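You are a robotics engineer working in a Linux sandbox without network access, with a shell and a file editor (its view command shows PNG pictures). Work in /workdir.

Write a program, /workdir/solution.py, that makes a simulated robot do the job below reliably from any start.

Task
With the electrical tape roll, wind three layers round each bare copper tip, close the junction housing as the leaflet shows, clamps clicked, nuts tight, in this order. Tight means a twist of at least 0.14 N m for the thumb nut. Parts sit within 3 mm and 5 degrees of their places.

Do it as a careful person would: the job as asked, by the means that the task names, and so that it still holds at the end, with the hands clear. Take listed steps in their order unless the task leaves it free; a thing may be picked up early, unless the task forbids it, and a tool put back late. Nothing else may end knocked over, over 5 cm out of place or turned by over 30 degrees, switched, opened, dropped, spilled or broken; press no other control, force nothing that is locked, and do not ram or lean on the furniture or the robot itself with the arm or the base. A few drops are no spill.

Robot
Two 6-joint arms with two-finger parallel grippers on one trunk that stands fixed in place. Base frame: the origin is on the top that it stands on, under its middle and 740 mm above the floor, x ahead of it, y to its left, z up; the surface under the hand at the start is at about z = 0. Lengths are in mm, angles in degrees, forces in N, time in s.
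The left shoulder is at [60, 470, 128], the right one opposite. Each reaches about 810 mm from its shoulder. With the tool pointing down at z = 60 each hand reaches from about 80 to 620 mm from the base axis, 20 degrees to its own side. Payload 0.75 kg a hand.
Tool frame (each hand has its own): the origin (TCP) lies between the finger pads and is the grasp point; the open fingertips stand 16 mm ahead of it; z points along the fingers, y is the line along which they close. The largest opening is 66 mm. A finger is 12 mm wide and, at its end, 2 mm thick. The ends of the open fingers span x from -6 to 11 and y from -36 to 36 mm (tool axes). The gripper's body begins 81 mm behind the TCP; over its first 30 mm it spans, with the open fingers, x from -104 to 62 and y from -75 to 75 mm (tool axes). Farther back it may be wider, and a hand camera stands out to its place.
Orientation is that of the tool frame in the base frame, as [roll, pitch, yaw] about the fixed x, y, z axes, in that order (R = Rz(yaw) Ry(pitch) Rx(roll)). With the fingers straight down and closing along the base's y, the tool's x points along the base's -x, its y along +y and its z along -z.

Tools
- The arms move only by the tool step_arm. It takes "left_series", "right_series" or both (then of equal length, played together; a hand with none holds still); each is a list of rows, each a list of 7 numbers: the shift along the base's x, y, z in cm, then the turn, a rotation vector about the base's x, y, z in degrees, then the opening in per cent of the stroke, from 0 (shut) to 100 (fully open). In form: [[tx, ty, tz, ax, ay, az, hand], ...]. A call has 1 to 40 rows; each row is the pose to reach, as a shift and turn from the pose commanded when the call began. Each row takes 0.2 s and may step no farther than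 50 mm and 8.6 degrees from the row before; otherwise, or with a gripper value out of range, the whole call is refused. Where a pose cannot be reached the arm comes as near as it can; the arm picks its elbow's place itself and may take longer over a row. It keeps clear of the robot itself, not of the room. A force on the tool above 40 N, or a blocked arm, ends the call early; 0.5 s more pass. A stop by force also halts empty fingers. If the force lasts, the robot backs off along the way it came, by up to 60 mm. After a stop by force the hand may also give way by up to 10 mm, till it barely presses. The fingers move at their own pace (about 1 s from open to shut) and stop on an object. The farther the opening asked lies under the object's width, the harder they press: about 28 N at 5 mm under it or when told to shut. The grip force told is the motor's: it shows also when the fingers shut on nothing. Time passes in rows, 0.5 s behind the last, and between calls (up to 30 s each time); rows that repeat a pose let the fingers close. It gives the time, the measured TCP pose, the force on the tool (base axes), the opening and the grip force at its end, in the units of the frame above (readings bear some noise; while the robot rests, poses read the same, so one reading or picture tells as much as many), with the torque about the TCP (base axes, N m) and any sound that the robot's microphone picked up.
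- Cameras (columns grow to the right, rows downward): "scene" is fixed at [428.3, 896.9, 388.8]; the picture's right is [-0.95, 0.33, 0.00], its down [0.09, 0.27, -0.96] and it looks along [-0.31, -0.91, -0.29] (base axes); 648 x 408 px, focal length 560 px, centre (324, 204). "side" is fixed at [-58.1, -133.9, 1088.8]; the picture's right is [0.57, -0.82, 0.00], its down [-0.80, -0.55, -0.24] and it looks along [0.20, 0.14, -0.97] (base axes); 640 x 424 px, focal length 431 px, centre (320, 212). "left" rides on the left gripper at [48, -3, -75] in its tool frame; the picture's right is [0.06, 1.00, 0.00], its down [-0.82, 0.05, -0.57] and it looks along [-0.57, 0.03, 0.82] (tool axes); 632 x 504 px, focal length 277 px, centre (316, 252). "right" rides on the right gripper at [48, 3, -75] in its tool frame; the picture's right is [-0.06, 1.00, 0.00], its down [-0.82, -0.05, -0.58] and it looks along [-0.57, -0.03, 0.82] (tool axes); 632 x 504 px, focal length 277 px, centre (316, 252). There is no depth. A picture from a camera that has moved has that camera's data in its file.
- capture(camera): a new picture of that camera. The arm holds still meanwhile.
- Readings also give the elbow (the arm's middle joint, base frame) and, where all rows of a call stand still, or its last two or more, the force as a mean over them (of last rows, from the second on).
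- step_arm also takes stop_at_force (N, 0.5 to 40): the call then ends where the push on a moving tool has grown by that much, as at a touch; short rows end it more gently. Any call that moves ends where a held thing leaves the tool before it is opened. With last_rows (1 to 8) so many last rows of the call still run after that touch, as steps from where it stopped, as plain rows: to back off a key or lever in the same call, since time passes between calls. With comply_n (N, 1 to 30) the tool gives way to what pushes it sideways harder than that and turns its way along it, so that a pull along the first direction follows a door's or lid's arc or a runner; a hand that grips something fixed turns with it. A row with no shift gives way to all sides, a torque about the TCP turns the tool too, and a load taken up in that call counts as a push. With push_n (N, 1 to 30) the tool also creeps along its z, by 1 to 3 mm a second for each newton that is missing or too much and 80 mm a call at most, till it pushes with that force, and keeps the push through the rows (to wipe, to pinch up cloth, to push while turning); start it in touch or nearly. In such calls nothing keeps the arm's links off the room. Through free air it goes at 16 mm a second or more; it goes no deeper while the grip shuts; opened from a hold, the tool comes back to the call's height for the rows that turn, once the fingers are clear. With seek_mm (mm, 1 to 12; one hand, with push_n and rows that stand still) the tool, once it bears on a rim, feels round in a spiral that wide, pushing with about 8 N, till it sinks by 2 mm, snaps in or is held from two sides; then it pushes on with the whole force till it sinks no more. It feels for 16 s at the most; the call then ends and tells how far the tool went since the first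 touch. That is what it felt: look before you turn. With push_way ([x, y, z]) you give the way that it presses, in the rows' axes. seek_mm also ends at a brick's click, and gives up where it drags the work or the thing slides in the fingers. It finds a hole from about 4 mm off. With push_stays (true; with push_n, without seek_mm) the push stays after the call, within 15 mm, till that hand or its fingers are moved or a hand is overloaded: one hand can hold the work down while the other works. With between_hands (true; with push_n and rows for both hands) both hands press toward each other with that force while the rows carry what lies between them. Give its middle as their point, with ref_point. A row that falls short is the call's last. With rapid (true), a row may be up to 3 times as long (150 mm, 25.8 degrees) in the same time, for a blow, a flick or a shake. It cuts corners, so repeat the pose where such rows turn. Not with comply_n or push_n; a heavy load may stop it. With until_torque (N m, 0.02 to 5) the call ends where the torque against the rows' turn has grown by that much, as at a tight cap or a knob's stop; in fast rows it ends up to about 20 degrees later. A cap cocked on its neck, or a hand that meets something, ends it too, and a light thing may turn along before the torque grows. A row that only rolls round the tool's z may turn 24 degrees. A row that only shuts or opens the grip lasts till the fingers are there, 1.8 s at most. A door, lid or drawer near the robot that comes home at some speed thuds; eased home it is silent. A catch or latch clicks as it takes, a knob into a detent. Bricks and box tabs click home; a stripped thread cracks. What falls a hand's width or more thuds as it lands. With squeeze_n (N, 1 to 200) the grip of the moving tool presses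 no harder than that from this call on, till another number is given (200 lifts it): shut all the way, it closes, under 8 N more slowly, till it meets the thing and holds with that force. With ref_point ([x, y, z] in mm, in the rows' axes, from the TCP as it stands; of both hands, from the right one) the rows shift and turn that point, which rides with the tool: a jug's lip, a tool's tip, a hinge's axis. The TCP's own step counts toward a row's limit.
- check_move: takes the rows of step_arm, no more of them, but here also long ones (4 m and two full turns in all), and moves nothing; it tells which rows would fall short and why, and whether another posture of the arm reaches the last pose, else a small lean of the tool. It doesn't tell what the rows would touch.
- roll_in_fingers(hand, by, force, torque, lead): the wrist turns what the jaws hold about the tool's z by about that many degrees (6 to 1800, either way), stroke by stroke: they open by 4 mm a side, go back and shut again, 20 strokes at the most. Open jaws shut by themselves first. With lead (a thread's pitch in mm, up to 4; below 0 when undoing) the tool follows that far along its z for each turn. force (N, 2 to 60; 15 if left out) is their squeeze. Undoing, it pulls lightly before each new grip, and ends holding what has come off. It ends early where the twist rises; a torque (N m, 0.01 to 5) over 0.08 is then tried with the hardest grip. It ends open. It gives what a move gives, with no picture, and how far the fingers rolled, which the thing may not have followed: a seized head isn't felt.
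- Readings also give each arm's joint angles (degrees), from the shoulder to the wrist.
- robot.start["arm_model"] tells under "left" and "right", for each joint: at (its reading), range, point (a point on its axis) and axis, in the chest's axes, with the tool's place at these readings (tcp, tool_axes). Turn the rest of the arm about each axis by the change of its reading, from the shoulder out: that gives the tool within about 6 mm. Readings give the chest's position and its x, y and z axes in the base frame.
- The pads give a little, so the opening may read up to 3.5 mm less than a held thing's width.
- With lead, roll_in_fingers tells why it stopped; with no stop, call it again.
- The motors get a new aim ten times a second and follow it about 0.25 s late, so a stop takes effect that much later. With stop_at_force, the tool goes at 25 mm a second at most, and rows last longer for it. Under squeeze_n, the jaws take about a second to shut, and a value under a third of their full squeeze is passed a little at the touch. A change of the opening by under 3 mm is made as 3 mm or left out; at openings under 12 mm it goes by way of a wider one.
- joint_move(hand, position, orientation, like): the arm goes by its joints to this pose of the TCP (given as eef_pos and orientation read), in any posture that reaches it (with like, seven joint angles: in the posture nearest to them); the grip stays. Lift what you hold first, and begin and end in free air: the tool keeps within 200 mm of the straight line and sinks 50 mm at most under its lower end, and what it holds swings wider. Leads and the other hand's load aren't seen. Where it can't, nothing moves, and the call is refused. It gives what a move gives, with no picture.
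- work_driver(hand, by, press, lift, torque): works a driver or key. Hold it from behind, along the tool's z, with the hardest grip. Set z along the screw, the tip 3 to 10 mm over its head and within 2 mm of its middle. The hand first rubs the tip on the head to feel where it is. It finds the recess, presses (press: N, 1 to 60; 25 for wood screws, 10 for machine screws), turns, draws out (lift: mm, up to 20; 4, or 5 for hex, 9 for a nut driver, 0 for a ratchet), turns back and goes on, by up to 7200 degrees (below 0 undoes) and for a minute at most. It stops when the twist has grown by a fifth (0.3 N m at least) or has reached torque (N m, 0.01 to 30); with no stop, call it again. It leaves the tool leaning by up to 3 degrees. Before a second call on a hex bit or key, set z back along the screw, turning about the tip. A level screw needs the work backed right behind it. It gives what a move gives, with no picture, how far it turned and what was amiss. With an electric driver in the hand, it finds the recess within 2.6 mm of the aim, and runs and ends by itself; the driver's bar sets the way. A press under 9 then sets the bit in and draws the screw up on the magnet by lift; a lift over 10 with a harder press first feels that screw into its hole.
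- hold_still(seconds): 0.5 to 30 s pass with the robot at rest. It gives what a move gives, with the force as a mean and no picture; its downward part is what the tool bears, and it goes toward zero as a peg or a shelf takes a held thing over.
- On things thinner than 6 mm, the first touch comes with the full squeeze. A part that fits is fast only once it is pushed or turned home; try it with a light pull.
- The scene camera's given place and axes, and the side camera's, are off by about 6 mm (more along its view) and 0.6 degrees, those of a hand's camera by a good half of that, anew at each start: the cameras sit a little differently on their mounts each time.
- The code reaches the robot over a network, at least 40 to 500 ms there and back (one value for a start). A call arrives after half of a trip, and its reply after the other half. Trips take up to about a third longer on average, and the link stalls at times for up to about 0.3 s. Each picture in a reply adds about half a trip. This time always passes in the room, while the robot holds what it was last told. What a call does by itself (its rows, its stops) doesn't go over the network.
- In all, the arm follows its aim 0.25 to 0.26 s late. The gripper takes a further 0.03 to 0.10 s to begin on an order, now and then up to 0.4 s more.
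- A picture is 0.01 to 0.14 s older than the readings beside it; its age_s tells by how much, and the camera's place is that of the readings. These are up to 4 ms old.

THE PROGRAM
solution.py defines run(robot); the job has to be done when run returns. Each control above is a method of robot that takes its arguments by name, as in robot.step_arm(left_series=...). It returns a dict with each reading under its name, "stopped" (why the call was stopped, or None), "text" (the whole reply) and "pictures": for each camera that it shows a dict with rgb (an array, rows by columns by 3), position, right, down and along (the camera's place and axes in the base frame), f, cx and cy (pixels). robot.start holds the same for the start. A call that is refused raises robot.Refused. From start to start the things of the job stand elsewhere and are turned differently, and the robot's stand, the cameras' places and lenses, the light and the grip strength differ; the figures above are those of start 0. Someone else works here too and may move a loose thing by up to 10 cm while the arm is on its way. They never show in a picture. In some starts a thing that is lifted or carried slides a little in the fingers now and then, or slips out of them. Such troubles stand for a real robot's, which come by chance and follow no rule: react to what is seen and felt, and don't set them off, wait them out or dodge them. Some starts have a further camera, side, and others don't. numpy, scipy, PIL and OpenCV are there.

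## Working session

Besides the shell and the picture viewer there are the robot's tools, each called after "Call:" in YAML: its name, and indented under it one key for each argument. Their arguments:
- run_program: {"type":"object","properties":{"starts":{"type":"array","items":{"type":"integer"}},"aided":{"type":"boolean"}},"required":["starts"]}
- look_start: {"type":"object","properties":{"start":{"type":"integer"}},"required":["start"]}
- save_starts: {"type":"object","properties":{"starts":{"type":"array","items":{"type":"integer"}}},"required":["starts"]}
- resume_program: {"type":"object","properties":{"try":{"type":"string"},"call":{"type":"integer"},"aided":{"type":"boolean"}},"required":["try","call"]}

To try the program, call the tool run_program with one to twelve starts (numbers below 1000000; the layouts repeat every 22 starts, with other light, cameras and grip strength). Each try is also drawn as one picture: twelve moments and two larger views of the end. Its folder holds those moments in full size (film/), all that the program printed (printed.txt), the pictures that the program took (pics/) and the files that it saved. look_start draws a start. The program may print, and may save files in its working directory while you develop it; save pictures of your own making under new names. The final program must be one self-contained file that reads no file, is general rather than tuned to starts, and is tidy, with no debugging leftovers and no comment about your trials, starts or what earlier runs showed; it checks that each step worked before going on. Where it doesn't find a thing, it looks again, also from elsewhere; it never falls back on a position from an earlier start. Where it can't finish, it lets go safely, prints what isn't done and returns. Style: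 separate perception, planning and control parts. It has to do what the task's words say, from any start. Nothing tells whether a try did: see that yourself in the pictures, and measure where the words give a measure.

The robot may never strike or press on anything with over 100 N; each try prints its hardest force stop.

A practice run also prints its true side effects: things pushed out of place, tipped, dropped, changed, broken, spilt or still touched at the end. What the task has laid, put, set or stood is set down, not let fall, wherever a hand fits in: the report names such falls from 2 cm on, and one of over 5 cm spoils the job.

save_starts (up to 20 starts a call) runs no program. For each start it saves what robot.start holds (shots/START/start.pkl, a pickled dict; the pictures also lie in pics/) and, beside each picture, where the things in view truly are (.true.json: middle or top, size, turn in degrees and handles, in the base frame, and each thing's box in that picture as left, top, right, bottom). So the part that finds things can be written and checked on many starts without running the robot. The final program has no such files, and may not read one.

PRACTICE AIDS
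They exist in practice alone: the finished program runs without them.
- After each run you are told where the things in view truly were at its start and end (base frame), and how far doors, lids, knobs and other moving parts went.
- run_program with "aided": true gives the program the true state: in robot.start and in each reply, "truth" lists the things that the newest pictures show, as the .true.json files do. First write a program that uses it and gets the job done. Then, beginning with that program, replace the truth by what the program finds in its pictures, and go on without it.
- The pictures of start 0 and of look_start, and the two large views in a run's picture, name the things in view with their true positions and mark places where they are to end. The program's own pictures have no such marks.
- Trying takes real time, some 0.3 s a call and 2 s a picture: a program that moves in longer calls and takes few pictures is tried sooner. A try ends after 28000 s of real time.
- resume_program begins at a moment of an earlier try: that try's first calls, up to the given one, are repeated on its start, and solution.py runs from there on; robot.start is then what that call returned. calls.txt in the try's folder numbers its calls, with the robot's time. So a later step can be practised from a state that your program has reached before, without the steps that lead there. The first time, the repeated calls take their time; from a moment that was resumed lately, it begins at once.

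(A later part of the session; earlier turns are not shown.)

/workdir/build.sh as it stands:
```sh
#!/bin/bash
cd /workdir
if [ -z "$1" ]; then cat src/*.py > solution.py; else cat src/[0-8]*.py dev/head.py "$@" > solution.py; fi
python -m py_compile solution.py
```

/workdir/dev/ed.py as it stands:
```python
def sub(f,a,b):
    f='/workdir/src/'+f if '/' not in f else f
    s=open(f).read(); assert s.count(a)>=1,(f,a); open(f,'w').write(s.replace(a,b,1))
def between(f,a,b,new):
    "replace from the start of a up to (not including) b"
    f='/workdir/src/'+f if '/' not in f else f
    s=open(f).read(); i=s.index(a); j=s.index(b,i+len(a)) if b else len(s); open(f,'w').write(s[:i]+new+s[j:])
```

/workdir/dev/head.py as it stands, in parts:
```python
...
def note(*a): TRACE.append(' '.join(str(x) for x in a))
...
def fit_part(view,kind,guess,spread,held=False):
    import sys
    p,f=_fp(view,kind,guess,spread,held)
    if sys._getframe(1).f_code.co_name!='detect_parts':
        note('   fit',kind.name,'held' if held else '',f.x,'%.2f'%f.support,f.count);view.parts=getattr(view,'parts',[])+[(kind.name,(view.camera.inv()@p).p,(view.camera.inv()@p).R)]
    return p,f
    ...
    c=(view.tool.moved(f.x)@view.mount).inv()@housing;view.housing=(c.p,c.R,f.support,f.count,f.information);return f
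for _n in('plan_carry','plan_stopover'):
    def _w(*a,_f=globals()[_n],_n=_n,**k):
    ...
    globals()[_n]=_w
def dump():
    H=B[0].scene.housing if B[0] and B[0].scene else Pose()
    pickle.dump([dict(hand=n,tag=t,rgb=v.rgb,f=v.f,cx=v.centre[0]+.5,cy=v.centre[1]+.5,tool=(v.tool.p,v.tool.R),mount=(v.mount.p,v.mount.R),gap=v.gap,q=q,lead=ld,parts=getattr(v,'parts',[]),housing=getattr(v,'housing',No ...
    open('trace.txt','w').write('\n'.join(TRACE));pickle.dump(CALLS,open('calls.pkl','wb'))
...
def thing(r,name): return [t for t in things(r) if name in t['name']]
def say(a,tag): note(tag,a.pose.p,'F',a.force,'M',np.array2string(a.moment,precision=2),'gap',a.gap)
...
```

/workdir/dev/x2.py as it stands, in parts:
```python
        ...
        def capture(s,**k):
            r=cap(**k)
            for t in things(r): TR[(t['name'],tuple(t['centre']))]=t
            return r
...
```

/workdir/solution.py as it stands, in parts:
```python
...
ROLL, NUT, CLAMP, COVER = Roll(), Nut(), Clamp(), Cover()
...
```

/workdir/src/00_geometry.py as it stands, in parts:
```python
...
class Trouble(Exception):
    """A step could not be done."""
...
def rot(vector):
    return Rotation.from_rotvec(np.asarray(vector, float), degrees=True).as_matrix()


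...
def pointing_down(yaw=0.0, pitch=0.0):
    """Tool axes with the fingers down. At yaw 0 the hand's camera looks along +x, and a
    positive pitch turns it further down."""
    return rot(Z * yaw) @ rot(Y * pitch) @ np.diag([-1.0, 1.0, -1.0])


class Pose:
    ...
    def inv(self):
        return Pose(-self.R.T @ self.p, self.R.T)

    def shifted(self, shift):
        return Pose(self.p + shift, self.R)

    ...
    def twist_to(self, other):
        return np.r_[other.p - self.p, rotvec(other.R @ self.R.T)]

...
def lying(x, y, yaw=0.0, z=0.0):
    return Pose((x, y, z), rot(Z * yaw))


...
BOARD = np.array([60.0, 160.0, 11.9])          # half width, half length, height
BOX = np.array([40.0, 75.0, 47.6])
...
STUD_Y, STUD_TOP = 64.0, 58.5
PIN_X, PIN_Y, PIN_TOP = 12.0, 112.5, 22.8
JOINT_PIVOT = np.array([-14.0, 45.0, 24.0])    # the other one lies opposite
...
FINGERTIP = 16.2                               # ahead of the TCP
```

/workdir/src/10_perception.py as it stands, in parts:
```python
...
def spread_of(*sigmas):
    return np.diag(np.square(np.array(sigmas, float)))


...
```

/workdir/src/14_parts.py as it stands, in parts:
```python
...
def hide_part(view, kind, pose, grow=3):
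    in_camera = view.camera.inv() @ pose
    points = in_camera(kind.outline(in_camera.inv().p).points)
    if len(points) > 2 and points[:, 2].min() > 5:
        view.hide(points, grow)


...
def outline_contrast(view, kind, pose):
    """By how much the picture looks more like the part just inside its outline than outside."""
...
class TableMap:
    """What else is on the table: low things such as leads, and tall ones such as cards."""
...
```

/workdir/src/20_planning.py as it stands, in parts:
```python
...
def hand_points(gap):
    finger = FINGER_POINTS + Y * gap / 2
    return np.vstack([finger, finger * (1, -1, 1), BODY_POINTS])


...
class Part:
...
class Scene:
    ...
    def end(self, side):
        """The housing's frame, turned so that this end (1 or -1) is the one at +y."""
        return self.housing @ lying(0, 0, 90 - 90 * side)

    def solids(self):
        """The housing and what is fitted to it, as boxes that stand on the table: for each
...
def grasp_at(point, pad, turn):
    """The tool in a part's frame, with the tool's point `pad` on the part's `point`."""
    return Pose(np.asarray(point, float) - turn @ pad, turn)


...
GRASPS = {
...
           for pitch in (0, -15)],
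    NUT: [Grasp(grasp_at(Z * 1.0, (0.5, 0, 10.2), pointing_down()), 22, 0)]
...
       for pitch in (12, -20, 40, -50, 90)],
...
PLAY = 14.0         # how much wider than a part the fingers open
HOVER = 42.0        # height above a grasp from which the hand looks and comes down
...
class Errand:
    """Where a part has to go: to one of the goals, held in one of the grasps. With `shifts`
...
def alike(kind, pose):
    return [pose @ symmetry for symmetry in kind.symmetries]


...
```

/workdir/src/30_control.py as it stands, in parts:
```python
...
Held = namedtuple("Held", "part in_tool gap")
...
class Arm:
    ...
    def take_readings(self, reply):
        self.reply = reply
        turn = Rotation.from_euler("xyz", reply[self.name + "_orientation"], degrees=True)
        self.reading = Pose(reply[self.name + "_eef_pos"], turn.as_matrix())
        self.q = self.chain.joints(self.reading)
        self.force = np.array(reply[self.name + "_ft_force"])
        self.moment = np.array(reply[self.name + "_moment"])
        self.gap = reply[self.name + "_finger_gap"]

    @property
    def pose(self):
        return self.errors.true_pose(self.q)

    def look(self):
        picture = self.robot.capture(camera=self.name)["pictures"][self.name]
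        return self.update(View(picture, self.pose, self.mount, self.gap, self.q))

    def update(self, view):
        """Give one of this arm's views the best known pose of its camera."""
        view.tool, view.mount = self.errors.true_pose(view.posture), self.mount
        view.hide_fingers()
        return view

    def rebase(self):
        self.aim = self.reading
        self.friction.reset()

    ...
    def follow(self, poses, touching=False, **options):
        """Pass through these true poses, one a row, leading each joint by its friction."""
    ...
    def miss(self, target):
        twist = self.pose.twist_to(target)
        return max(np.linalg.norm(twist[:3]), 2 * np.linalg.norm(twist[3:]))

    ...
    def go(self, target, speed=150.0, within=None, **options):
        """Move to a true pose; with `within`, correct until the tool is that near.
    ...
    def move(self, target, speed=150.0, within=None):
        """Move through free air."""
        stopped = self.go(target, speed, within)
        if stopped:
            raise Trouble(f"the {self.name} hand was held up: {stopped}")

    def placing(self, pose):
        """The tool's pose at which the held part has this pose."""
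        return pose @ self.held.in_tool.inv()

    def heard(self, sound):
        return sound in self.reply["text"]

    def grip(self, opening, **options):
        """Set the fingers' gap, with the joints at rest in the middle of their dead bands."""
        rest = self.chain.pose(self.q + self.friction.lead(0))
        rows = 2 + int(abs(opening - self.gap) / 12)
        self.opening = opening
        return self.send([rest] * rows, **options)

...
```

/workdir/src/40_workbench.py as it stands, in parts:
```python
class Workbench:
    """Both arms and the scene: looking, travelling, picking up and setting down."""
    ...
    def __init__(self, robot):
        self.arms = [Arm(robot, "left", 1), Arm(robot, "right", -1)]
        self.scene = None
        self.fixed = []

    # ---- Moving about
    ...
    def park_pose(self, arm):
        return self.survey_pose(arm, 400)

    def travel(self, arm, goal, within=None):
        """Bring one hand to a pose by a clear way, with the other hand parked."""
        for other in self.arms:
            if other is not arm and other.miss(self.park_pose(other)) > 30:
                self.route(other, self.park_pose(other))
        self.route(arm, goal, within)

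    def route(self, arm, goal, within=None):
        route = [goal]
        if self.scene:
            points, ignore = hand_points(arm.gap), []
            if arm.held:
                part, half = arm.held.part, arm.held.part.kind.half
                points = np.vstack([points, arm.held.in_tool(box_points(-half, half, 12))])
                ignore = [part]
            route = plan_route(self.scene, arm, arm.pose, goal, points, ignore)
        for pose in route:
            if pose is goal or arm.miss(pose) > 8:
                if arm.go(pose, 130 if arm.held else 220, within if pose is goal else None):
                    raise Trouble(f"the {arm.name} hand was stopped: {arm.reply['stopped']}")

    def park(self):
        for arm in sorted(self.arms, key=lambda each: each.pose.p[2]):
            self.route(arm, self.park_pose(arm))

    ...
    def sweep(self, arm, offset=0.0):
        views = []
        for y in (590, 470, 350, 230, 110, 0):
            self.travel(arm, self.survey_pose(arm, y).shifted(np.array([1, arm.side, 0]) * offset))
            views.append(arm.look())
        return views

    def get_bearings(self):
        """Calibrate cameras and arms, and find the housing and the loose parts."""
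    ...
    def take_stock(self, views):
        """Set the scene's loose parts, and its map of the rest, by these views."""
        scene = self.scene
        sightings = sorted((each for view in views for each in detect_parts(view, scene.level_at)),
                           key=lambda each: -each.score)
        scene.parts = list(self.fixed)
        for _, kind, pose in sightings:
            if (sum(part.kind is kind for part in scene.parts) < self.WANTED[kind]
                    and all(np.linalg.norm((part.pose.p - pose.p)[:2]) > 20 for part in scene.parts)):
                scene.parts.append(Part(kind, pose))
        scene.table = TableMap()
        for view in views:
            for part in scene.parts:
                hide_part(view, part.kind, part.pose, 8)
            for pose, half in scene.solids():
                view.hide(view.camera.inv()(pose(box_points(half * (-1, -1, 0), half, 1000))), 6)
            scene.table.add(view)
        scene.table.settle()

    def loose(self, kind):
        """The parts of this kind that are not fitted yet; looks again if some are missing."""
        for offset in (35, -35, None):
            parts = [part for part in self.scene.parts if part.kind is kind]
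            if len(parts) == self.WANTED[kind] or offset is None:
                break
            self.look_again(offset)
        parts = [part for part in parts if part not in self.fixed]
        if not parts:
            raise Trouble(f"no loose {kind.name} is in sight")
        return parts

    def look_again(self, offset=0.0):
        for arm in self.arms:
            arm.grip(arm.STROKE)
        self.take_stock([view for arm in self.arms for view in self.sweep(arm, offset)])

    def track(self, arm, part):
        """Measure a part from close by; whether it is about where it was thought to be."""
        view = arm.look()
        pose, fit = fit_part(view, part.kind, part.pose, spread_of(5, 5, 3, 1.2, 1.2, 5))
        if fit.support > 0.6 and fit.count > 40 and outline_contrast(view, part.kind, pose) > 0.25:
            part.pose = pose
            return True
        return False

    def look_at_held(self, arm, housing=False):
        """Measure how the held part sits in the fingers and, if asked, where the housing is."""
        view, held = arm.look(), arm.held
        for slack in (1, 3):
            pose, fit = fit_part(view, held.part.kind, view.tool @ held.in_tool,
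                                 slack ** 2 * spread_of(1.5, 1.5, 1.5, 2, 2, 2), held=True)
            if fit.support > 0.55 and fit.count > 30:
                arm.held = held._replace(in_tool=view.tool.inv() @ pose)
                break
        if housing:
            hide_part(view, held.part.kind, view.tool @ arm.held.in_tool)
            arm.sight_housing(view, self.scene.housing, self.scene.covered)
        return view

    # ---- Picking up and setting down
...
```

```bash
cd /workdir && grep -A1 "^bend" runs/008_start22/trace.txt | cut -c1-200; grep -n "cover z\|housing" runs/008_start22/trace.txt | tail -14 | cut -c1-200; cat src/20_planning.py | sed -n 100,215p
```

```text
bend 30 miss [-0.4 -2.6  0.3 -0.2  0.  -0.3] [168.2  39.4  81. ] F [-1.4  9.8  2. ] M [-0.01  0.02 -0.06] gap 0.0
[25.8, 0.0]
bend 60 miss [-0.5 -2.4 -0.4 -0.1  0.1 -0.3] [168.6  20.3  66.8] F [-1.7  8.8  2.3] M [ 0.2   0.06 -0.13] gap 0.0
[56.0, 0.0]
bend 85 miss [-1.  -0.3 -2.8 -0.   0.  -0.1] [169.3  10.   51. ] F [-1.1  8.9  4.2] M [ 0.16  0.08 -0.02] gap 0.0
[79.5, 0.0]
bend 92 miss [-0.6  0.8 -4.2  0.6  0.3 -0.2] [168.9   8.1  46.7] F [0.6 1.5 6.2] M [ 0.11  0.05 -0.02] gap 0.0
[85.1, 0.0]
bend 98 miss [-0.9  1.2 -5.1  0.8 -0.  -0.2] [169.2   7.5  42.8] F [-1.1  3.1  7.3] M [-0.04  0.01  0.1 ] gap 0.0
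[90.0, 0.0]
--
bend 30 miss [ 0.3  3.1  2.1  0.6 -0.2 -0.3] [196.7 -33.   79.2] F [-3.  -9.9  1.6] M [-0.02  0.02  0.06] gap 0.0
[25.9, 90.0]
bend 60 miss [ 0.2  3.6  1.1  0.5 -0.2 -0.3] [196.4 -14.6  65.4] F [-1.6 -9.5  2.7] M [-0.1   0.06  0.06] gap 0.0
[56.7, 90.0]
bend 85 miss [-0.9  1.4 -0.8  0.2 -0.3  0.1] [197.4  -4.2  49. ] F [-2.  -8.6  4.3] M [-0.1   0.04  0.02] gap 0.0
[81.7, 90.0]
bend 92 miss [-0.9  0.1 -1.2  0.1  0.1 -0. ] [197.4  -2.1  43.8] F [ 0.3 -2.4  7. ] M [-0.04  0.03  0.  ] gap 0.0
[88.7, 90.0]
bend 98 miss [-0.8 -0.6 -5.  -0.2  0.1 -0. ] [197.3  -1.3  42.8] F [-0.2 -3.4 10.8] M [-0.12  0.08  0.05] gap 0.0
[90.0, 90.0]
154:   housing [-0.08 -0.73 -1.2   0.72 -0.    0.11] 0.85 88
157:   housing [-0.18 -0.84 -1.27  0.7  -0.04  0.13] 0.84 87
160:   housing [-0.11 -0.89 -1.14  0.69 -0.02  0.07] 0.82 84
187:   housing [0. 0. 0. 0. 0. 0.] 0.00 0
190:   housing [ 0.6   0.82 -0.93  0.23  0.27  0.28] 0.59 19
193:   housing [ 0.61  0.84 -0.97  0.24  0.25  0.27] 0.50 15
196:   housing [ 0.56  0.75 -0.84  0.21  0.32  0.3 ] 0.45 14
199:   housing [ 0.66  0.84 -0.94  0.24  0.25  0.28] 0.50 15
200:cover z 10: [ 0.9 -1.2 11.6 -0.3 -0.2  0.2] [179.4  -2.3  81.9] F [ 0.  -0.5  1.8] M [-0.09  0.02 -0.07] gap 31.0
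201:cover z 7: [ 0.4 -0.8  8.6 -0.2  0.   0.1] [178.9  -1.9  78.8] F [0.  0.4 1.7] M [0.01 0.02 0.03] gap 31.0
204:cover z 4: [-0.  -1.1  6.1 -0.1 -0.1 -0.1] [178.5  -1.9  76.4] F [ 0.2 -1.3  1. ] M [0.07 0.01 0.08] gap 31.0
205:cover z 1: [ 1.  -0.6  2.9 -0.3  0.   0.1] [179.6  -1.3  73.3] F [-0.6  0.6  1.6] M [-0.01 -0.05 -0.09] gap 31.0
206:cover z -2: [ 0.7 -0.9  1.8 -0.4 -0.1  0.2] [179.2  -1.6  72.2] F [ 1.  -0.1  3.7] M [ 0.2   0.14 -0.08] gap 31.0
209:cover z -5: [ 0.7 -1.4  1.2 -0.6  0.   0.1] [179.2  -1.9  71.6] F [ 0.1 -0.5  9.7] M [ 0.25  0.3  -0.12] gap 31.0
        return min(*distances, self.table.distance(points))


# ---- Grasps

def grasp_at(point, pad, turn):
    """The tool in a part's frame, with the tool's point `pad` on the part's `point`."""
    return Pose(np.asarray(point, float) - turn @ pad, turn)


Grasp = namedtuple("Grasp", "tool width cost")
GRASPS = {
    ROLL: [Grasp(grasp_at(Z * 1.2, (4, 0, 10.7), pointing_down(0, pitch)), 49, -pitch / 15)
           for pitch in (0, -15)],
    NUT: [Grasp(grasp_at(Z * 1.0, (0.5, 0, 10.2), pointing_down()), 22, 0)]
    + [Grasp(grasp_at((0, 0, 0), (4, 0, 12.5), pointing_down(0, pitch)), 22, 1)
       for pitch in (12, -20, 40, -50, 90)],
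    COVER: [Grasp(grasp_at(Z * 3.0, (4, 0, 10.7), pointing_down(90, pitch)), 30, -pitch / 15)
            for pitch in (0, -15)],
    CLAMP: [Grasp(grasp_at((0, 0, 0), (5.5, 0, 12.5), pointing_down(90, pitch)), 40, pitch % 90 > 0)
            for pitch in (0, 20, -20, 40, -50, 90, -90, 70, -70, 110, -110, 130, 180)]
    + [Grasp(grasp_at((x, 0, 0), (5.5, 0, 12.5), rot(X * turn) @ pointing_down()),
             16 if turn % 180 == 0 else 20, 2.5)
       for turn in (0, 90, 180, -90) for x in (-11, 11)],
}
PLAY = 14.0         # how much wider than a part the fingers open
HOVER = 42.0        # height above a grasp from which the hand looks and comes down
ROOM = 20.0         # a clearance that is as good as any
DETOUR = 3.0        # the gain in rating that is worth setting a part down on the way
Plan = namedtuple("Plan", "rating arm grasp start goal direct")


class Errand:
    """Where a part has to go: to one of the goals, held in one of the grasps. With `shifts`
    it is not let go there, but moved about by these."""

    def __init__(self, kind, goals, grasps=None, shifts=None):
        self.kind, self.goals, self.shifts = kind, goals, shifts
        self.grasps = grasps or GRASPS[kind]


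def rate_hand(scene, arm, tool, gap, floor, ignore=None):
    """Rates the room that the hand has at a pose and straight above it; below 0 it has none."""
    if tool.R[2, 2] > -0.6 or abs(tool.R[2, 1]) > 0.3:
        return -np.inf
    above = tool.shifted(Z * HOVER)
    room = min(ROOM, arm.margin(tool), arm.margin(above))
    if room < 0:
        return room - 100
    points = hand_points(gap)
    room = min(room, 2 * (tool(BODY_POINTS)[:, 2].min() - floor) - 8,
               scene.clearance(np.vstack([tool(points), above(points)]), ignore, floor))
    awkward = np.abs(arm.chain.joints(tool)[[3, 5]]).sum() / 300 + 30 * abs(tool.R[2, 1])
    return min(room, 4.5 + room * 0.35) - awkward


def best_pose(scene, arm, part, grasp, poses, shifts=None):
    """Of these poses of the part, the one at which the hand has most room, and its rating."""
    gap = grasp.width if shifts else min(grasp.width + PLAY, arm.STROKE)
    best = (-np.inf, None)
    for pose in poses:
        rating = np.inf
        for at in map(pose.shifted, shifts or [0]):
            floor = min(at.p[2] - np.abs(at.R[2]) @ part.kind.half, STUD_TOP)
            rating = min(rating, rate_hand(scene, arm, at @ grasp.tool, gap, floor, part) - grasp.cost)
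            if rating <= best[0]:
                break
        else:
            best = (rating, pose)
    return best


def alike(kind, pose):
    return [pose @ symmetry for symmetry in kind.symmetries]


def stopovers(scene, part):
    """Poses on free spots of the table near the housing at which a part may be set down."""
    kind, spots = part.kind, []
    body = box_points(-kind.half, kind.half, 15)
    grid = np.array(list(itertools.product(range(100, 400, 20), range(-340, 360, 20))))
    for spot in grid[np.argsort(np.linalg.norm(grid - scene.housing.p[:2] * (1.3, 0.5), axis=1))]:
        if (len(spots) < 8 and all(np.linalg.norm(spot - other) > 70 for other in spots)
                and scene.clearance(Pose((*spot, 8))(body), part) > 32):
            spots.append(spot)
    yaws = (0,) if kind in (ROLL, NUT) else range(0, 180, 30)
    return [kind.resting(*spot, yaw + scene.housing.yaw, rest) for spot in spots for yaw in yaws
            for rest in kind.rests[:3 if kind is CLAMP else 1]]


def plan_carry(scene, arms, part, errand):
    """The next carry that brings a part to its goal: straight there, or to a free spot from
    which it is taken in another way."""
    kind = part.kind
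    ways = list(itertools.product(arms, GRASPS[kind]))

    def ratings(poses, shifts=None):
        found = [best_pose(scene, arm, part, grasp, poses, shifts) for arm, grasp in ways]
        return np.array([each[0] for each in found]), [each[1] for each in found]

    first, starts = ratings(alike(kind, part.pose))
    last, goals = ratings(errand.goals, errand.shifts)
    last[[not any(grasp is each for each in errand.grasps) for _, grasp in ways]] = -np.inf
    onward = last
    if np.minimum(first, last).max() < min(first.max(), last.max()) - DETOUR:
        table = [ratings(alike(kind, stop)) for stop in stopovers(scene, part)]
        room = np.array([each[0] for each in table]).reshape(-1, len(ways))
        for _ in range(2 if table else 0):
            worth = np.minimum(room, onward).max(1)
            through = np.minimum(room, worth[:, None])
            onward = np.maximum(last, through.max(0) - DETOUR)
    rating = np.minimum(first - (onward > last) * DETOUR, onward)
    way = int((rating + 0.01 * np.maximum(onward, -ROOM)).argmax())
    direct = onward[way] == last[way]
    goal = goals[way] if direct else table[through[:, way].argmax()][1][way]
    return Plan(rating[way] + DETOUR * (not direct), *ways[way], starts[way], goal, direct)
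```

```bash
cd /workdir && cat > /tmp/e.py <<'E'
exec(open('/workdir/dev/ed.py').read())
W='40_workbench.py'
sub(W,"        self.fixed = []\n","")
sub(W,"points, ignore = hand_points(arm.gap), []","points, ignore = hand_points(arm.gap), None")
sub(W,"ignore = [part]","ignore = part")
sub(W,'''                if arm.go(pose, 130 if arm.held else 220, within if pose is goal else None):
                    raise Trouble(f"the {arm.name} hand was stopped: {arm.reply['stopped']}")
''','''                arm.move(pose, 130 if arm.held else 220, within if pose is goal else None)
''')
between(W,"        scene.parts = list(self.fixed)","            for pose, half in scene.solids()",'''        scene.loose = []
        for _, kind, pose in sightings:
            known = scene.fitted + scene.loose
            if (sum(part.kind is kind for part in known) < self.WANTED[kind]
                    and all(np.linalg.norm((part.pose.p - pose.p)[:2]) > 18 for part in known)):
                scene.loose.append(Part(kind, pose))
        scene.table = TableMap()
        for view in views:
            for part in scene.loose:
                hide_part(view, part.kind, part.pose, 8)
''')
between(W,"    def loose(self, kind):",None,'''    def loose(self, kind):
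        """The parts of this kind that are not fitted yet; looks again if there is none."""
        for offset in (35, -35, None):
            parts = [part for part in self.scene.loose if part.kind is kind]
            if parts:
                return parts
            if offset:
                self.look_again(offset)
        raise Trouble(f"no loose {kind.name} is in sight")

    def look_again(self, offset=0.0):
        views = []
        for arm in self.arms:
            self.travel(arm, self.park_pose(arm))
            arm.grip(arm.STROKE)
            views += self.sweep(arm, offset)
        self.take_stock(views)

    def sight_housing(self, arm):
        view = arm.look()
        arm.sight_housing(view, self.scene.housing, self.scene.covered)
        return view

    def track(self, arm, part):
        """Measure a part from close by; whether it is about where it was thought to be."""
        view = arm.look()
        pose, fit = fit_part(view, part.kind, part.pose, spread_of(5, 5, 3, 1.2, 1.2, 5))
        if fit.support > 0.6 and fit.count > 40 and outline_contrast(view, part.kind, pose) > 0.25:
            part.pose = pose
            return True
        return False

    def look_at_held(self, arm, housing=True):
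        """Measure how the held part sits in the fingers, and where the housing is."""
        view, held = arm.look(), arm.held
        for slack in (1, 3):
            pose, fit = fit_part(view, held.part.kind, view.tool @ held.in_tool,
                                 slack ** 2 * spread_of(1.5, 1.5, 1.5, 2, 2, 2), held=True)
            if fit.support > 0.55 and fit.count > 30:
                arm.held = held._replace(in_tool=view.tool.inv() @ pose)
                break
        if housing:
            hide_part(view, held.part.kind, arm.carried)
            arm.sight_housing(view, self.scene.housing, self.scene.covered)
        return view

    # ---- Picking up and setting down

    def descend(self, arm, goal, start=8.0):
        """Come down on a pose at which the hand may touch something."""
        arm.move(goal.shifted(Z * start), 50, within=0.6)
        return arm.go(goal, 20, touching=True)

    def pick(self, part, plan):
        """Take a part as planned. Returns False if it is no longer there."""
        arm, grasp, part.pose = plan.arm, plan.grasp, plan.start
        opening = min(grasp.width + PLAY, arm.STROKE)
        arm.grip(opening)
        self.travel(arm, (part.pose @ grasp.tool).shifted(Z * HOVER), within=3)
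        if not self.track(arm, part) or np.linalg.norm(part.pose.p - plan.start.p) > 20:
            return False
        arm.move((part.pose @ grasp.tool).shifted(Z * 24), 50, within=1)
        if not self.track(arm, part):
            return False
        self.descend(arm, part.pose @ grasp.tool)
        arm.grip(0)
        if abs(arm.gap + 1.5 - grasp.width) > 4:
            self.let_go(arm, opening)
            return False
        in_tool = arm.pose.inv() @ part.pose
        arm.held = Held(part, Pose(grasp.tool.inv().p * Y + in_tool.p * (1, 0, 1), in_tool.R), arm.gap)
        arm.go(arm.pose.shifted(Z * 25), 50)
        self.look_at_held(arm, housing=False)
        return True

    def let_go(self, arm, opening=None):
        """Open the fingers and lift the hand straight up."""
        opening, arm.held = opening or min(arm.gap + PLAY, arm.STROKE), None
        arm.grip(opening)
        arm.go(arm.pose.shifted(Z * HOVER), 60)

    def set_down(self, arm, goal):
        part = arm.held.part
        self.travel(arm, arm.placing(goal).shifted(Z * 25), within=3)
        self.look_at_held(arm)
        self.descend(arm, arm.placing(goal).shifted(-Z * 3.5), start=11)
        part.pose = Pose((*arm.carried.p[:2], goal.p[2]), goal.R)
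        self.let_go(arm)

    def fetch(self, errand):
        """Take a loose part so that it can go to the errand's goal, if need be by way of free
        spots. Returns the arm that holds it and the goal."""
        for _ in range(9):
            part, plan = max(((part, plan_carry(self.scene, self.arms, part, errand))
                              for part in self.loose(errand.kind)),
                             key=lambda each: each[1].rating + DETOUR * each[1].direct)
            if plan.rating < 0:
                raise Trouble(f"no room to take the {errand.kind.name}")
            if not self.pick(part, plan):
                self.look_again()
            elif plan.direct:
                return plan.arm, plan.goal
            else:
                self.set_down(plan.arm, plan.goal)
        raise Trouble(f"could not get hold of the {errand.kind.name}")

    def align(self, arm, goal, within=0.5):
        """Bring the held part to a pose in free air, by sight."""
        for _ in range(4):
            self.look_at_held(arm)
            if arm.miss(arm.placing(goal)) < within:
                break
            arm.move(arm.placing(goal), 40, within=0.7 * within)

    def lower_onto(self, arm, touch, depth):
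        """Lower the held part to the pose at which it meets its pins, and that much further.
        Returns how far it sank."""
        self.align(arm, touch.shifted(Z * 7))
        for height in (5, 3):
            arm.move(arm.placing(touch.shifted(Z * height)), 20, within=0.5)
        arm.go(arm.placing(touch.shifted(-Z * depth)), 15, touching=True)
        return touch.p[2] - arm.carried.p[2]

    def slip_on(self, arm, seat, pins):
        """Slip the held part over two pins of this height, down to its seat."""
        self.travel(arm, arm.placing(seat.shifted(Z * (pins + 22))), within=2)
        for x, y in ((0, 0), (0, 0), (1, 0), (-1, 0), (0, 1), (0, -1), (1, 1), (-1, -1), (1, -1), (-1, 1)):
            goal = seat.shifted(np.array([x, y, 0]) * 1.2)
            if self.lower_onto(arm, goal.shifted(Z * pins), 7) > 3.5:
                arm.go(arm.placing(goal.shifted(-Z * 3)), 15, touching=True)
                if arm.carried.p[2] < seat.p[2] + 4:
                    return
            arm.go(arm.placing(goal.shifted(Z * (pins + 10))), 20, touching=True)
        raise Trouble(f"the {arm.held.part.kind.name} does not go onto its pins")
''')
sub('30_control.py','''    def placing(self, pose):''','''    @property
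    def carried(self):
        """The pose of the held part."""
        return self.pose @ self.held.in_tool

    def placing(self, pose):''')
H='/workdir/dev/head.py'
between(H,"for _n in('plan_carry'","def dump",'''_pc=plan_carry
def plan_carry(scene,arms,part,errand):
    t=time.time();p=_pc(scene,arms,part,errand)
    note('plan',part.kind.name,part.pose.p,'->',round(float(p.rating),1),p.arm.name,'direct' if p.direct else 'stop',p.goal and p.goal.p,p.grasp.width,p.start and (p.start@p.grasp.tool).R[:,2],p.goal and (p.goal@p.grasp.tool).R[:,2],'%.1fs'%(time.time()-t))
    return p
''')
E
python3 /tmp/e.py
cat > dev/x4.py <<'E'
def tr(b,name,cam='scene'): return [(t['centre'],t.get('tilt'),t.get('yaw'),t.get('foot_top_z'),t.get('now')) for t in thing(b.arms[0].robot.capture(camera=cam),name)]
def tape(b):
    sc=b.scene
    def around(side,turn,radius): return sc.end(side)(JOINT_PIVOT+Z*71.75)-sc.housing.p+radius*sc.housing.R@rot(-Z*360*turn)@X
    shifts=[around(s,t/8,47) for s in(1,-1) for t in range(8)]+[around(s,3.28,47)+Z*(215-HOVER) for s in(1,-1)]
    arm,g=b.fetch(Errand(ROLL,[sc.housing@lying(0,0,y) for y in range(-45,46,15)],shifts=shifts));home=arm.held.part.pose
    for side in(-1,1):
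        at=lambda t,r:g.shifted(around(side,t,r))
        b.travel(arm,arm.placing(at(0,40).shifted(Z*40)),within=3);b.look_at_held(arm)
        b.align(arm,at(0,36),0.8)
        arm.go(arm.placing(at(0,23.5)),12,touching=True);say(arm,'press %s'%at(0,23.5).twist_to(arm.carried));arm.look('press')
        arm.go(arm.placing(at(0,40)),15,touching=True);arm.look('back')
        marks=[0,.5,1,1.5,2,2.5,2.75,2.85,2.95,3.05,3.15,3.25,3.35,3.5,3.75,4,4.28] if side<0 else [0,.25,.5,.75,1,1.5,2,2.5,3,3.28]
        for t0,t1 in zip(marks,marks[1:]):
            ts=np.linspace(t0,t1,int(np.ceil((t1-t0)*30))+1)[1:]
            arm.follow([arm.placing(at(t,40+2*t)) for t in ts],touching=True);say(arm,'turn %.2f %s'%(t1,at(t1,40+2*t1).twist_to(arm.carried)));b.look_at_held(arm)
        p=arm.pose
        for z in(40,90,130,170,215):
            arm.go(p.shifted(Z*z),70,touching=True);say(arm,'lift %d'%z);note(tr(b,'twisted'))
    b.set_down(arm,home)
def bend(b,side):
    sc=b.scene;E=sc.end(side)
    def tool(a): return E@grasp_at(JOINT_PIVOT+rot(X*a)@np.array([0,5.5,46.]),np.array([4,0,FINGERTIP]),rot(-X*25)@pointing_down(0 if side>0 else 180))
    arm=b.arms[0] if side>0 else b.arms[1]
    arm.grip(arm.STROKE)
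    b.travel(arm,tool(-14).shifted(Z*60));b.sight_housing(arm);arm.grip(0)
    arm.move(tool(-14),50,within=1);b.sight_housing(arm);arm.move(tool(-14),50,within=1)
    arm.follow([tool(a) for a in np.linspace(-14,103,32)[1:]],touching=True);say(arm,'bend miss %s'%arm.pose.twist_to(tool(103)))
    arm.go(arm.pose.shifted(Z*60),50);sc.upright.discard(side);arm.grip(arm.STROKE);arm.look('bent');note(tr(b,'twisted'))
def fitted(b,part,seat): part.pose=seat;b.scene.loose.remove(part);b.scene.fitted.append(part)
def clamp(b,side):
    sc=b.scene;seat=sc.end(side)@Pose((0,PIN_Y,BOARD[2]+10))
    arm,g=b.fetch(Errand(CLAMP,alike(CLAMP,seat)));part=arm.held.part
    b.slip_on(arm,g,11);say(arm,'on %s'%g.twist_to(arm.carried))
    if side>0:
      for z in(-6,-9,-12,-15):
        arm.go(arm.placing(g.shifted(Z*z)),15,touching=True);say(arm,'clamp z %d: %s'%(z,g.twist_to(arm.carried)))
        if arm.heard('click') or arm.force[2]>30: break
      b.look_at_held(arm)
    b.let_go(arm);fitted(b,part,g);arm.look('after');note(tr(b,'clamp',arm.name))
    top=sc.housing@grasp_at(sc.housing.inv()(seat.p)+Z*10,np.array([4,0,FINGERTIP]),pointing_down(-90*arm.side))
    arm.grip(0);b.travel(arm,top.shifted(Z*20),within=1);b.sight_housing(arm);arm.move(top.shifted(Z*5),30,within=.6)
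    for z in(-2,-5,-8,-11,-14,-17,-20):
        arm.go(top.shifted(Z*z),15,touching=True);say(arm,'press z %d: %s'%(z,top.twist_to(arm.pose)))
        if arm.force[2]>30: break
    arm.go(top.shifted(Z*40),40,touching=True);arm.grip(arm.STROKE);arm.look('pressed');note(tr(b,'clamp',arm.name))
def cover(b):
    sc=b.scene;seat=sc.housing@Pose(Z*(BOX[2]+10));er=Errand(COVER,alike(COVER,seat))
    plan=plan_carry(sc,b.arms,b.loose(COVER)[0],er)
    b.travel(plan.arm,(plan.goal@plan.grasp.tool).shifted(Z*14),within=2);b.sight_housing(plan.arm)
    arm,g=b.fetch(er);part=arm.held.part
    b.slip_on(arm,g,11);say(arm,'on %s'%g.twist_to(arm.carried))
    b.let_go(arm);fitted(b,part,g);arm.look('after');note(tr(b,'cover',arm.name))
def nut(b,side):
    sc=b.scene;seat=sc.end(side)@Pose((0,STUD_Y,STUD_TOP+8))
    arm,g=b.fetch(Errand(NUT,alike(NUT,seat),GRASPS[NUT][:1]));part=arm.held.part
    b.travel(arm,arm.placing(g.shifted(Z*22)),within=2)
    note('sank',b.lower_onto(arm,g,3));say(arm,'nut %s in tool %s'%(g.twist_to(arm.carried),Pose().twist_to(arm.held.in_tool)))
    b.look_at_held(arm);arm.held=None
    for k in range(12):
        arm.take_readings(arm.robot.roll_in_fingers(hand=arm.name,by=360,lead=1.0,torque=0.25));say(arm,'rolled %s'%arm.q);arm.look('rolled');note(tr(b,'nut',arm.name))
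        if k==0: note(arm.reply['text'])
        if 'twist' in arm.reply['text'] or 'torque' in arm.reply['text']: break
    arm.rebase();b.let_go(arm,40);fitted(b,part,g.shifted(-Z*7.6));arm.look('after')
def experiment(robot):
    b=B[0]=Workbench(robot);b.get_bearings();note('H',b.scene.housing.p,b.scene.housing.yaw,[(p.kind.name,p.pose.p) for p in b.scene.loose])
    tape(b)
    for s in(1,-1): bend(b,s)
    for s in(1,-1): clamp(b,s)
    cover(b)
    for s in(1,-1): nut(b,s)
    b.park()
E
./build.sh dev/x4.py && python3 -c "import solution"
```

```text
(no output)
```

Call:
run_program:
  starts: [25]
  aided: true

```text
start 25: the program ran to its end; ended at 737 s after 493 calls; force stops 1, the hardest at 45 N; side effects: tj cover is still touched; picture: runs/009_start25/film.png
truly, at the start (base frame, mm): electrical tape roll middle [224.0, -450.0, 9.0], turned 155.0 degrees; junction housing middle [180.0, -100.0, 29.0], turned -90.0 degrees; junction cover middle [164.0, 210.0, 10.0], turned -105.0 degrees; lead clamp middle [64.0, -67.0, 8.0], turned -116.0 degrees; thumb nut middle [21.0, -324.0, 8.0], turned 26.0 degrees; lead clamp middle [6.0, 224.0, 8.0], turned -138.0 degrees; thumb nut middle [106.0, -262.0, 8.0], turned -177.0 degrees; dead lead plug middle [361.0, 390.0, 8.0], turned -175.0 degrees; taping card middle [508.0, -373.0, 133.0], turned -92.0 degrees; jointed plug lead middle [311.0, 181.0, 5.0]; blue twisted joint middle [194.0, -145.0, 62.0], turned to 0.0 degrees (shut 0.0, open 90.0); leaflet middle [481.0, 80.0, 133.0], turned -90.0 degrees
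truly, at the end (base frame, mm): electrical tape roll middle [224.0, -446.0, 9.0], turned 154.0 degrees; junction housing middle [180.0, -100.0, 29.0], turned -90.0 degrees; junction cover middle [180.0, -98.0, 71.0], turned -90.0 degrees; lead clamp middle [180.0, -212.0, 22.0], turned -90.0 degrees; thumb nut middle [21.0, -324.0, 8.0], turned 26.0 degrees; lead clamp middle [180.0, 12.0, 22.0], turned -90.0 degrees; thumb nut middle [106.0, -262.0, 8.0], turned -177.0 degrees; blue twisted joint middle [194.0, -107.0, 24.0], turned to 90.0 degrees (shut 0.0, open 90.0); red twisted joint middle [166.0, -93.0, 24.0], turned to 90.0 degrees (shut 0.0, open 90.0); jointed plug lead middle [311.0, 181.0, 5.0]; taping card middle [508.0, -373.0, 133.0], turned -92.0 degrees; leaflet middle [499.0, 75.0, 133.0], turned -86.0 degrees
truly, parts that move: blue twisted joint turns from 0 (shut) to 90 (open) degrees: 0 at the start, 0 to 90 on the way, 90 at the end; red twisted joint turns from 0 (shut) to 90 (open) degrees: 0 at the start, 0 to 90 on the way, 90 at the end
g,11);say(arm,'on %s'%g.twist_to(arm.carried))
    ~~~~~~~~~^^^^^^^^^^
  File "solution.py", line 1492, in slip_on
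    if self.lower_onto(arm, goal.shifted(Z * pins), 7) > 3.5:
       ~~~~~~~~~~~~~~~^^^^^^^^^^^^^^^^^^^^^^^^^^^^^^^^
  File "solution.py", line 1481, in lower_onto
    self.align(arm, touch.shifted(Z * 7))
    ~~~~~~~~~~^^^^^^^^^^^^^^^^^^^^^^^^^^^
  File "solution.py", line 1476, in align
    arm.move(arm.placing(goal), 40, within=0.7 * within)
    ~~~~~~~~^^^^^^^^^^^^^^^^^^^^^^^^^^^^^^^^^^^^^^^^^^^^
  File "solution.py", line 1221, in move
    raise Trouble(f"the {self.name} hand was held up: {stopped}")
<run_path>.Trouble: the left hand was held up: it does not get to its aim
```

```bash
cd /workdir && grep -v "^   \|^#" runs/009_start25/trace.txt | cut -c1-215 | sed 's/ M \[[^]]*\]//' | tail -n +2 | grep -v "^turn"
```

```text
plan tape roll [ 220.4 -448.7    8.2] -> 8.5 right direct [ 179.6 -100.4    0. ] 49 [ 0.  0. -1.] [ 0.  0. -1.] 0.8s
press [ 4.6 -1.6 -0.5  0.1 -0.4 -0.6] [ 223.4 -145.1  105.9] F [ 6.2  4.5 -0.9] gap 48.0
lift 40 [ 185.3 -188.3  145.9] F [ 0.3  2.  -4.7] gap 48.0
[([194.0, -145.0, 62.0], None, None, None, -0.0), ([166.0, -55.0, 62.0], None, None, None, 0.0)]
lift 90 [ 184.4 -190.4  195.1] F [-0.4  1.7 -5.7] gap 48.0
[([194.0, -145.0, 62.0], None, None, None, -0.0), ([166.0, -55.0, 62.0], None, None, None, 0.0)]
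lift 130 [ 184.5 -189.4  233.9] F [-2.  -2.5 -6.3] gap 48.0
[([194.0, -145.0, 62.0], None, None, None, -0.0), ([166.0, -55.0, 62.0], None, None, None, 0.0)]
lift 170 [ 184.4 -189.   276.6] F [-2.3 -3.  -5.9] gap 48.0
[([194.0, -145.0, 62.0], None, None, None, -0.0), ([166.0, -55.0, 62.0], None, None, None, 0.0)]
lift 215 [ 183.8 -191.1  322.8] F [-1.7 -3.7 -4.8] gap 48.0
[([194.0, -145.0, 62.0], None, None, None, -0.0), ([166.0, -55.0, 62.0], None, None, None, 0.0)]
press [ 3.7 -0.5 -0.4 -0.2 -0.4 -0.2] [195.4 -53.5 105.3] F [ 3.6  5.9 -0.9] gap 48.0
lift 40 [158.9 -97.5 147.2] F [-0.3  2.2 -4.4] gap 48.0
[([166.0, -55.0, 62.0], None, None, None, 0.2), ([194.0, -145.0, 62.0], None, None, None, -0.0)]
lift 90 [158.7 -98.6 194.8] F [ 1.1  1.6 -4.8] gap 48.0
[([166.0, -55.0, 62.0], None, None, None, 0.2), ([194.0, -145.0, 62.0], None, None, None, -0.0)]
lift 130 [158.7 -99.1 234.7] F [-1.1 -2.8 -5.2] gap 48.0
[([166.0, -55.0, 62.0], None, None, None, 0.3), ([194.0, -145.0, 62.0], None, None, None, -0.0)]
lift 170 [158.1 -99.6 277.8] F [-0.7 -5.9 -7. ] gap 48.0
[([166.0, -55.0, 62.0], None, None, None, 0.3), ([194.0, -145.0, 62.0], None, None, None, -0.0)]
lift 215 [157.7 -99.9 325.2] F [-2.  -6.3 -3.9] gap 48.0
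[([166.0, -55.0, 62.0], None, None, None, 0.3), ([194.0, -145.0, 62.0], None, None, None, -0.0)]
  >> 247.5 r stopped in row 2 (right hand): the force on the tool passed its limit at 45 N (the readings are from after the stop); the commanded pose is now the measured one
bend miss [-0.9  1.9 -9.6  1.1  0.4  0.1] [170.5 -96.4  43.2] F [-0.2  2.2  8.3] gap 0.0
[([194.0, -145.0, 62.0], None, None, None, -0.0), ([166.0, -93.0, 24.0], None, None, None, 90.0)]
bend miss [-1.2 -0.7 -9.4 -1.2  0.8 -0. ] [ 198.7 -105.6   43.1] F [ -2.7 -10.4  20.2] gap 0.0
[([194.0, -107.0, 24.0], None, None, None, 90.0), ([166.0, -93.0, 24.0], None, None, None, 90.0)]
plan lead clamp [ 62.9 -66.5   7.1] -> 6.3 right stop [ 360. -180.   10.] 40 [ 0.3  0.6 -0.8] [ 0.7 -0.4 -0.6] 9.9s
plan lead clamp [  6.5 224.9   6.3] -> 7.1 left stop [300. -60.   8.] 40 [-0. -0. -1.] [-0. -0. -1.] 10.1s
plan lead clamp [ 62.9 -66.5   7.1] -> 6.3 right stop [ 360. -180.   10.] 40 [ 0.3  0.6 -0.8] [ 0.7 -0.4 -0.6] 9.9s
plan lead clamp [299.7 -60.8   8. ] -> 7.9 right stop [300. -60.  10.] 40 [-0.7  0.4 -0.6] [-0.3  0.6 -0.8] 9.9s
  >> 430.4 r the right wrist leant on something, up to 9 N
plan lead clamp [ 62.9 -66.5   7.1] -> 6.3 right stop [ 300. -200.   10.] 40 [ 0.3  0.6 -0.8] [-0.8  0.  -0.6] 9.9s
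plan lead clamp [300.3 -58.3  10. ] -> 11.3 right direct [180.5  12.1  21.9] 40 [ 0.  0. -1.] [ 0.  0. -1.] 0.2s
on [ 0.4  0.8  0.9  0.3 -0.1  0.2] [180.6  18.7  38.6] F [ 0.3  1.9 11.8] gap 39.4
clamp z -6: [ 0.5  0.9  0.9  0.4 -0.2  0.1] [180.6  18.7  38.6] F [ 1.1 -0.3 13.1] gap 39.4
clamp z -9: [ 0.4  0.9  0.8  0.4 -0.3  0.2] [180.5  18.7  38.5] F [ 0.2 -3.  17.8] gap 39.4
clamp z -12: [ 0.3  0.9  0.7  0.8 -0.3  0.3] [180.4  18.6  38.5] F [-1.1 -3.6 19. ] gap 39.4
clamp z -15: [ 0.3  0.9  0.7  1.  -0.3  0.3] [180.4  18.5  38.5] F [-1.7 -7.9 19.8] gap 39.4
[([64.0, -67.0, 8.0], 90, -116.0, [0.0, 16.0], None), ([180.0, 12.0, 23.0], 0, -91.0, [13.0, 33.0], None)]
press z -2: [-0.2  1.1  2.7  0.4 -0.   0. ] [180.4  17.2  50.8] F [0.3 0.6 4.9] gap 0.0
press z -5: [-0.1  1.3  2.6  0.4 -0.1  0. ] [180.5  17.4  50.7] F [-0.1  2.2 11.9] gap 0.0
press z -8: [-0.1  1.4  2.6  0.8 -0.   0.2] [180.5  17.5  50.7] F [-1.7 -0.6 15. ] gap 0.0
press z -11: [ 0.   1.5  2.6  0.9 -0.2  0. ] [180.5  17.6  50.7] F [ 0.  -1.8 16.1] gap 0.0
press z -14: [ 0.1  2.1  2.4  1.3 -0.3  0.1] [180.6  18.2  50.5] F [-0.5 -2.1 19.7] gap 0.0
  >> 561.0 r heard: snap
press z -17: [-0.1  1.3  1.4  1.3 -0.2 -0.1] [180.4  17.4  49.5] F [-1.3 -4.4 21.7] gap 0.0
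press z -20: [-0.4  0.8  1.5  1.6 -0.4  0.1] [180.1  16.9  49.6] F [ -2.5 -10.   22. ] gap 0.0
[([64.0, -67.0, 8.0], 90, -116.0, [0.0, 16.0], None), ([180.0, 12.0, 22.0], 0, -90.0, [12.0, 32.0], None)]
plan lead clamp [ 62.9 -66.5   7.1] -> 6.3 right direct [ 178.7 -212.9   21.9] 40 [ 0.3  0.6 -0.8] [ 0.   0.8 -0.6] 0.2s
  >> 668.0 r heard: snap
on [ 0.2  0.3  0.7  0.9  0.  -0.1] [ 178.5 -220.1   33.8] F [ -3.  -12.7  19.9] gap 39.4
[([180.0, -212.0, 22.0], 0, -90.0, [12.0, 32.0], None), ([180.0, 12.0, 22.0], 0, -90.0, [12.0, 32.0], None)]
press z -2: [0.2 1.  1.3 0.2 0.1 0.2] [ 178.9 -207.9   49.4] F [-1.5 -1.   9.4] gap 0.0
press z -5: [ 0.2  1.   1.3  0.5 -0.   0.2] [ 178.9 -207.9   49.4] F [-1.  -2.1 19.6] gap 0.0
press z -8: [ 0.2  1.   1.3  0.5 -0.   0.2] [ 178.9 -207.9   49.4] F [-2.2 -7.7 33.5] gap 0.0
[([180.0, -212.0, 22.0], 0, -90.0, [12.0, 32.0], None), ([180.0, 12.0, 22.0], 0, -90.0, [12.0, 32.0], None)]
plan cover [165.1 211.3   9.9] -> 10.1 left direct [ 179.6 -100.4   57.6] 30 [-0.1 -0.2 -1. ] [-0.  -0.3 -1. ] 0.0s
plan cover [165.1 211.3   9.9] -> 10.1 left direct [ 179.6 -100.4   57.6] 30 [-0.1 -0.2 -1. ] [-0.  -0.3 -1. ] 0.0s
```

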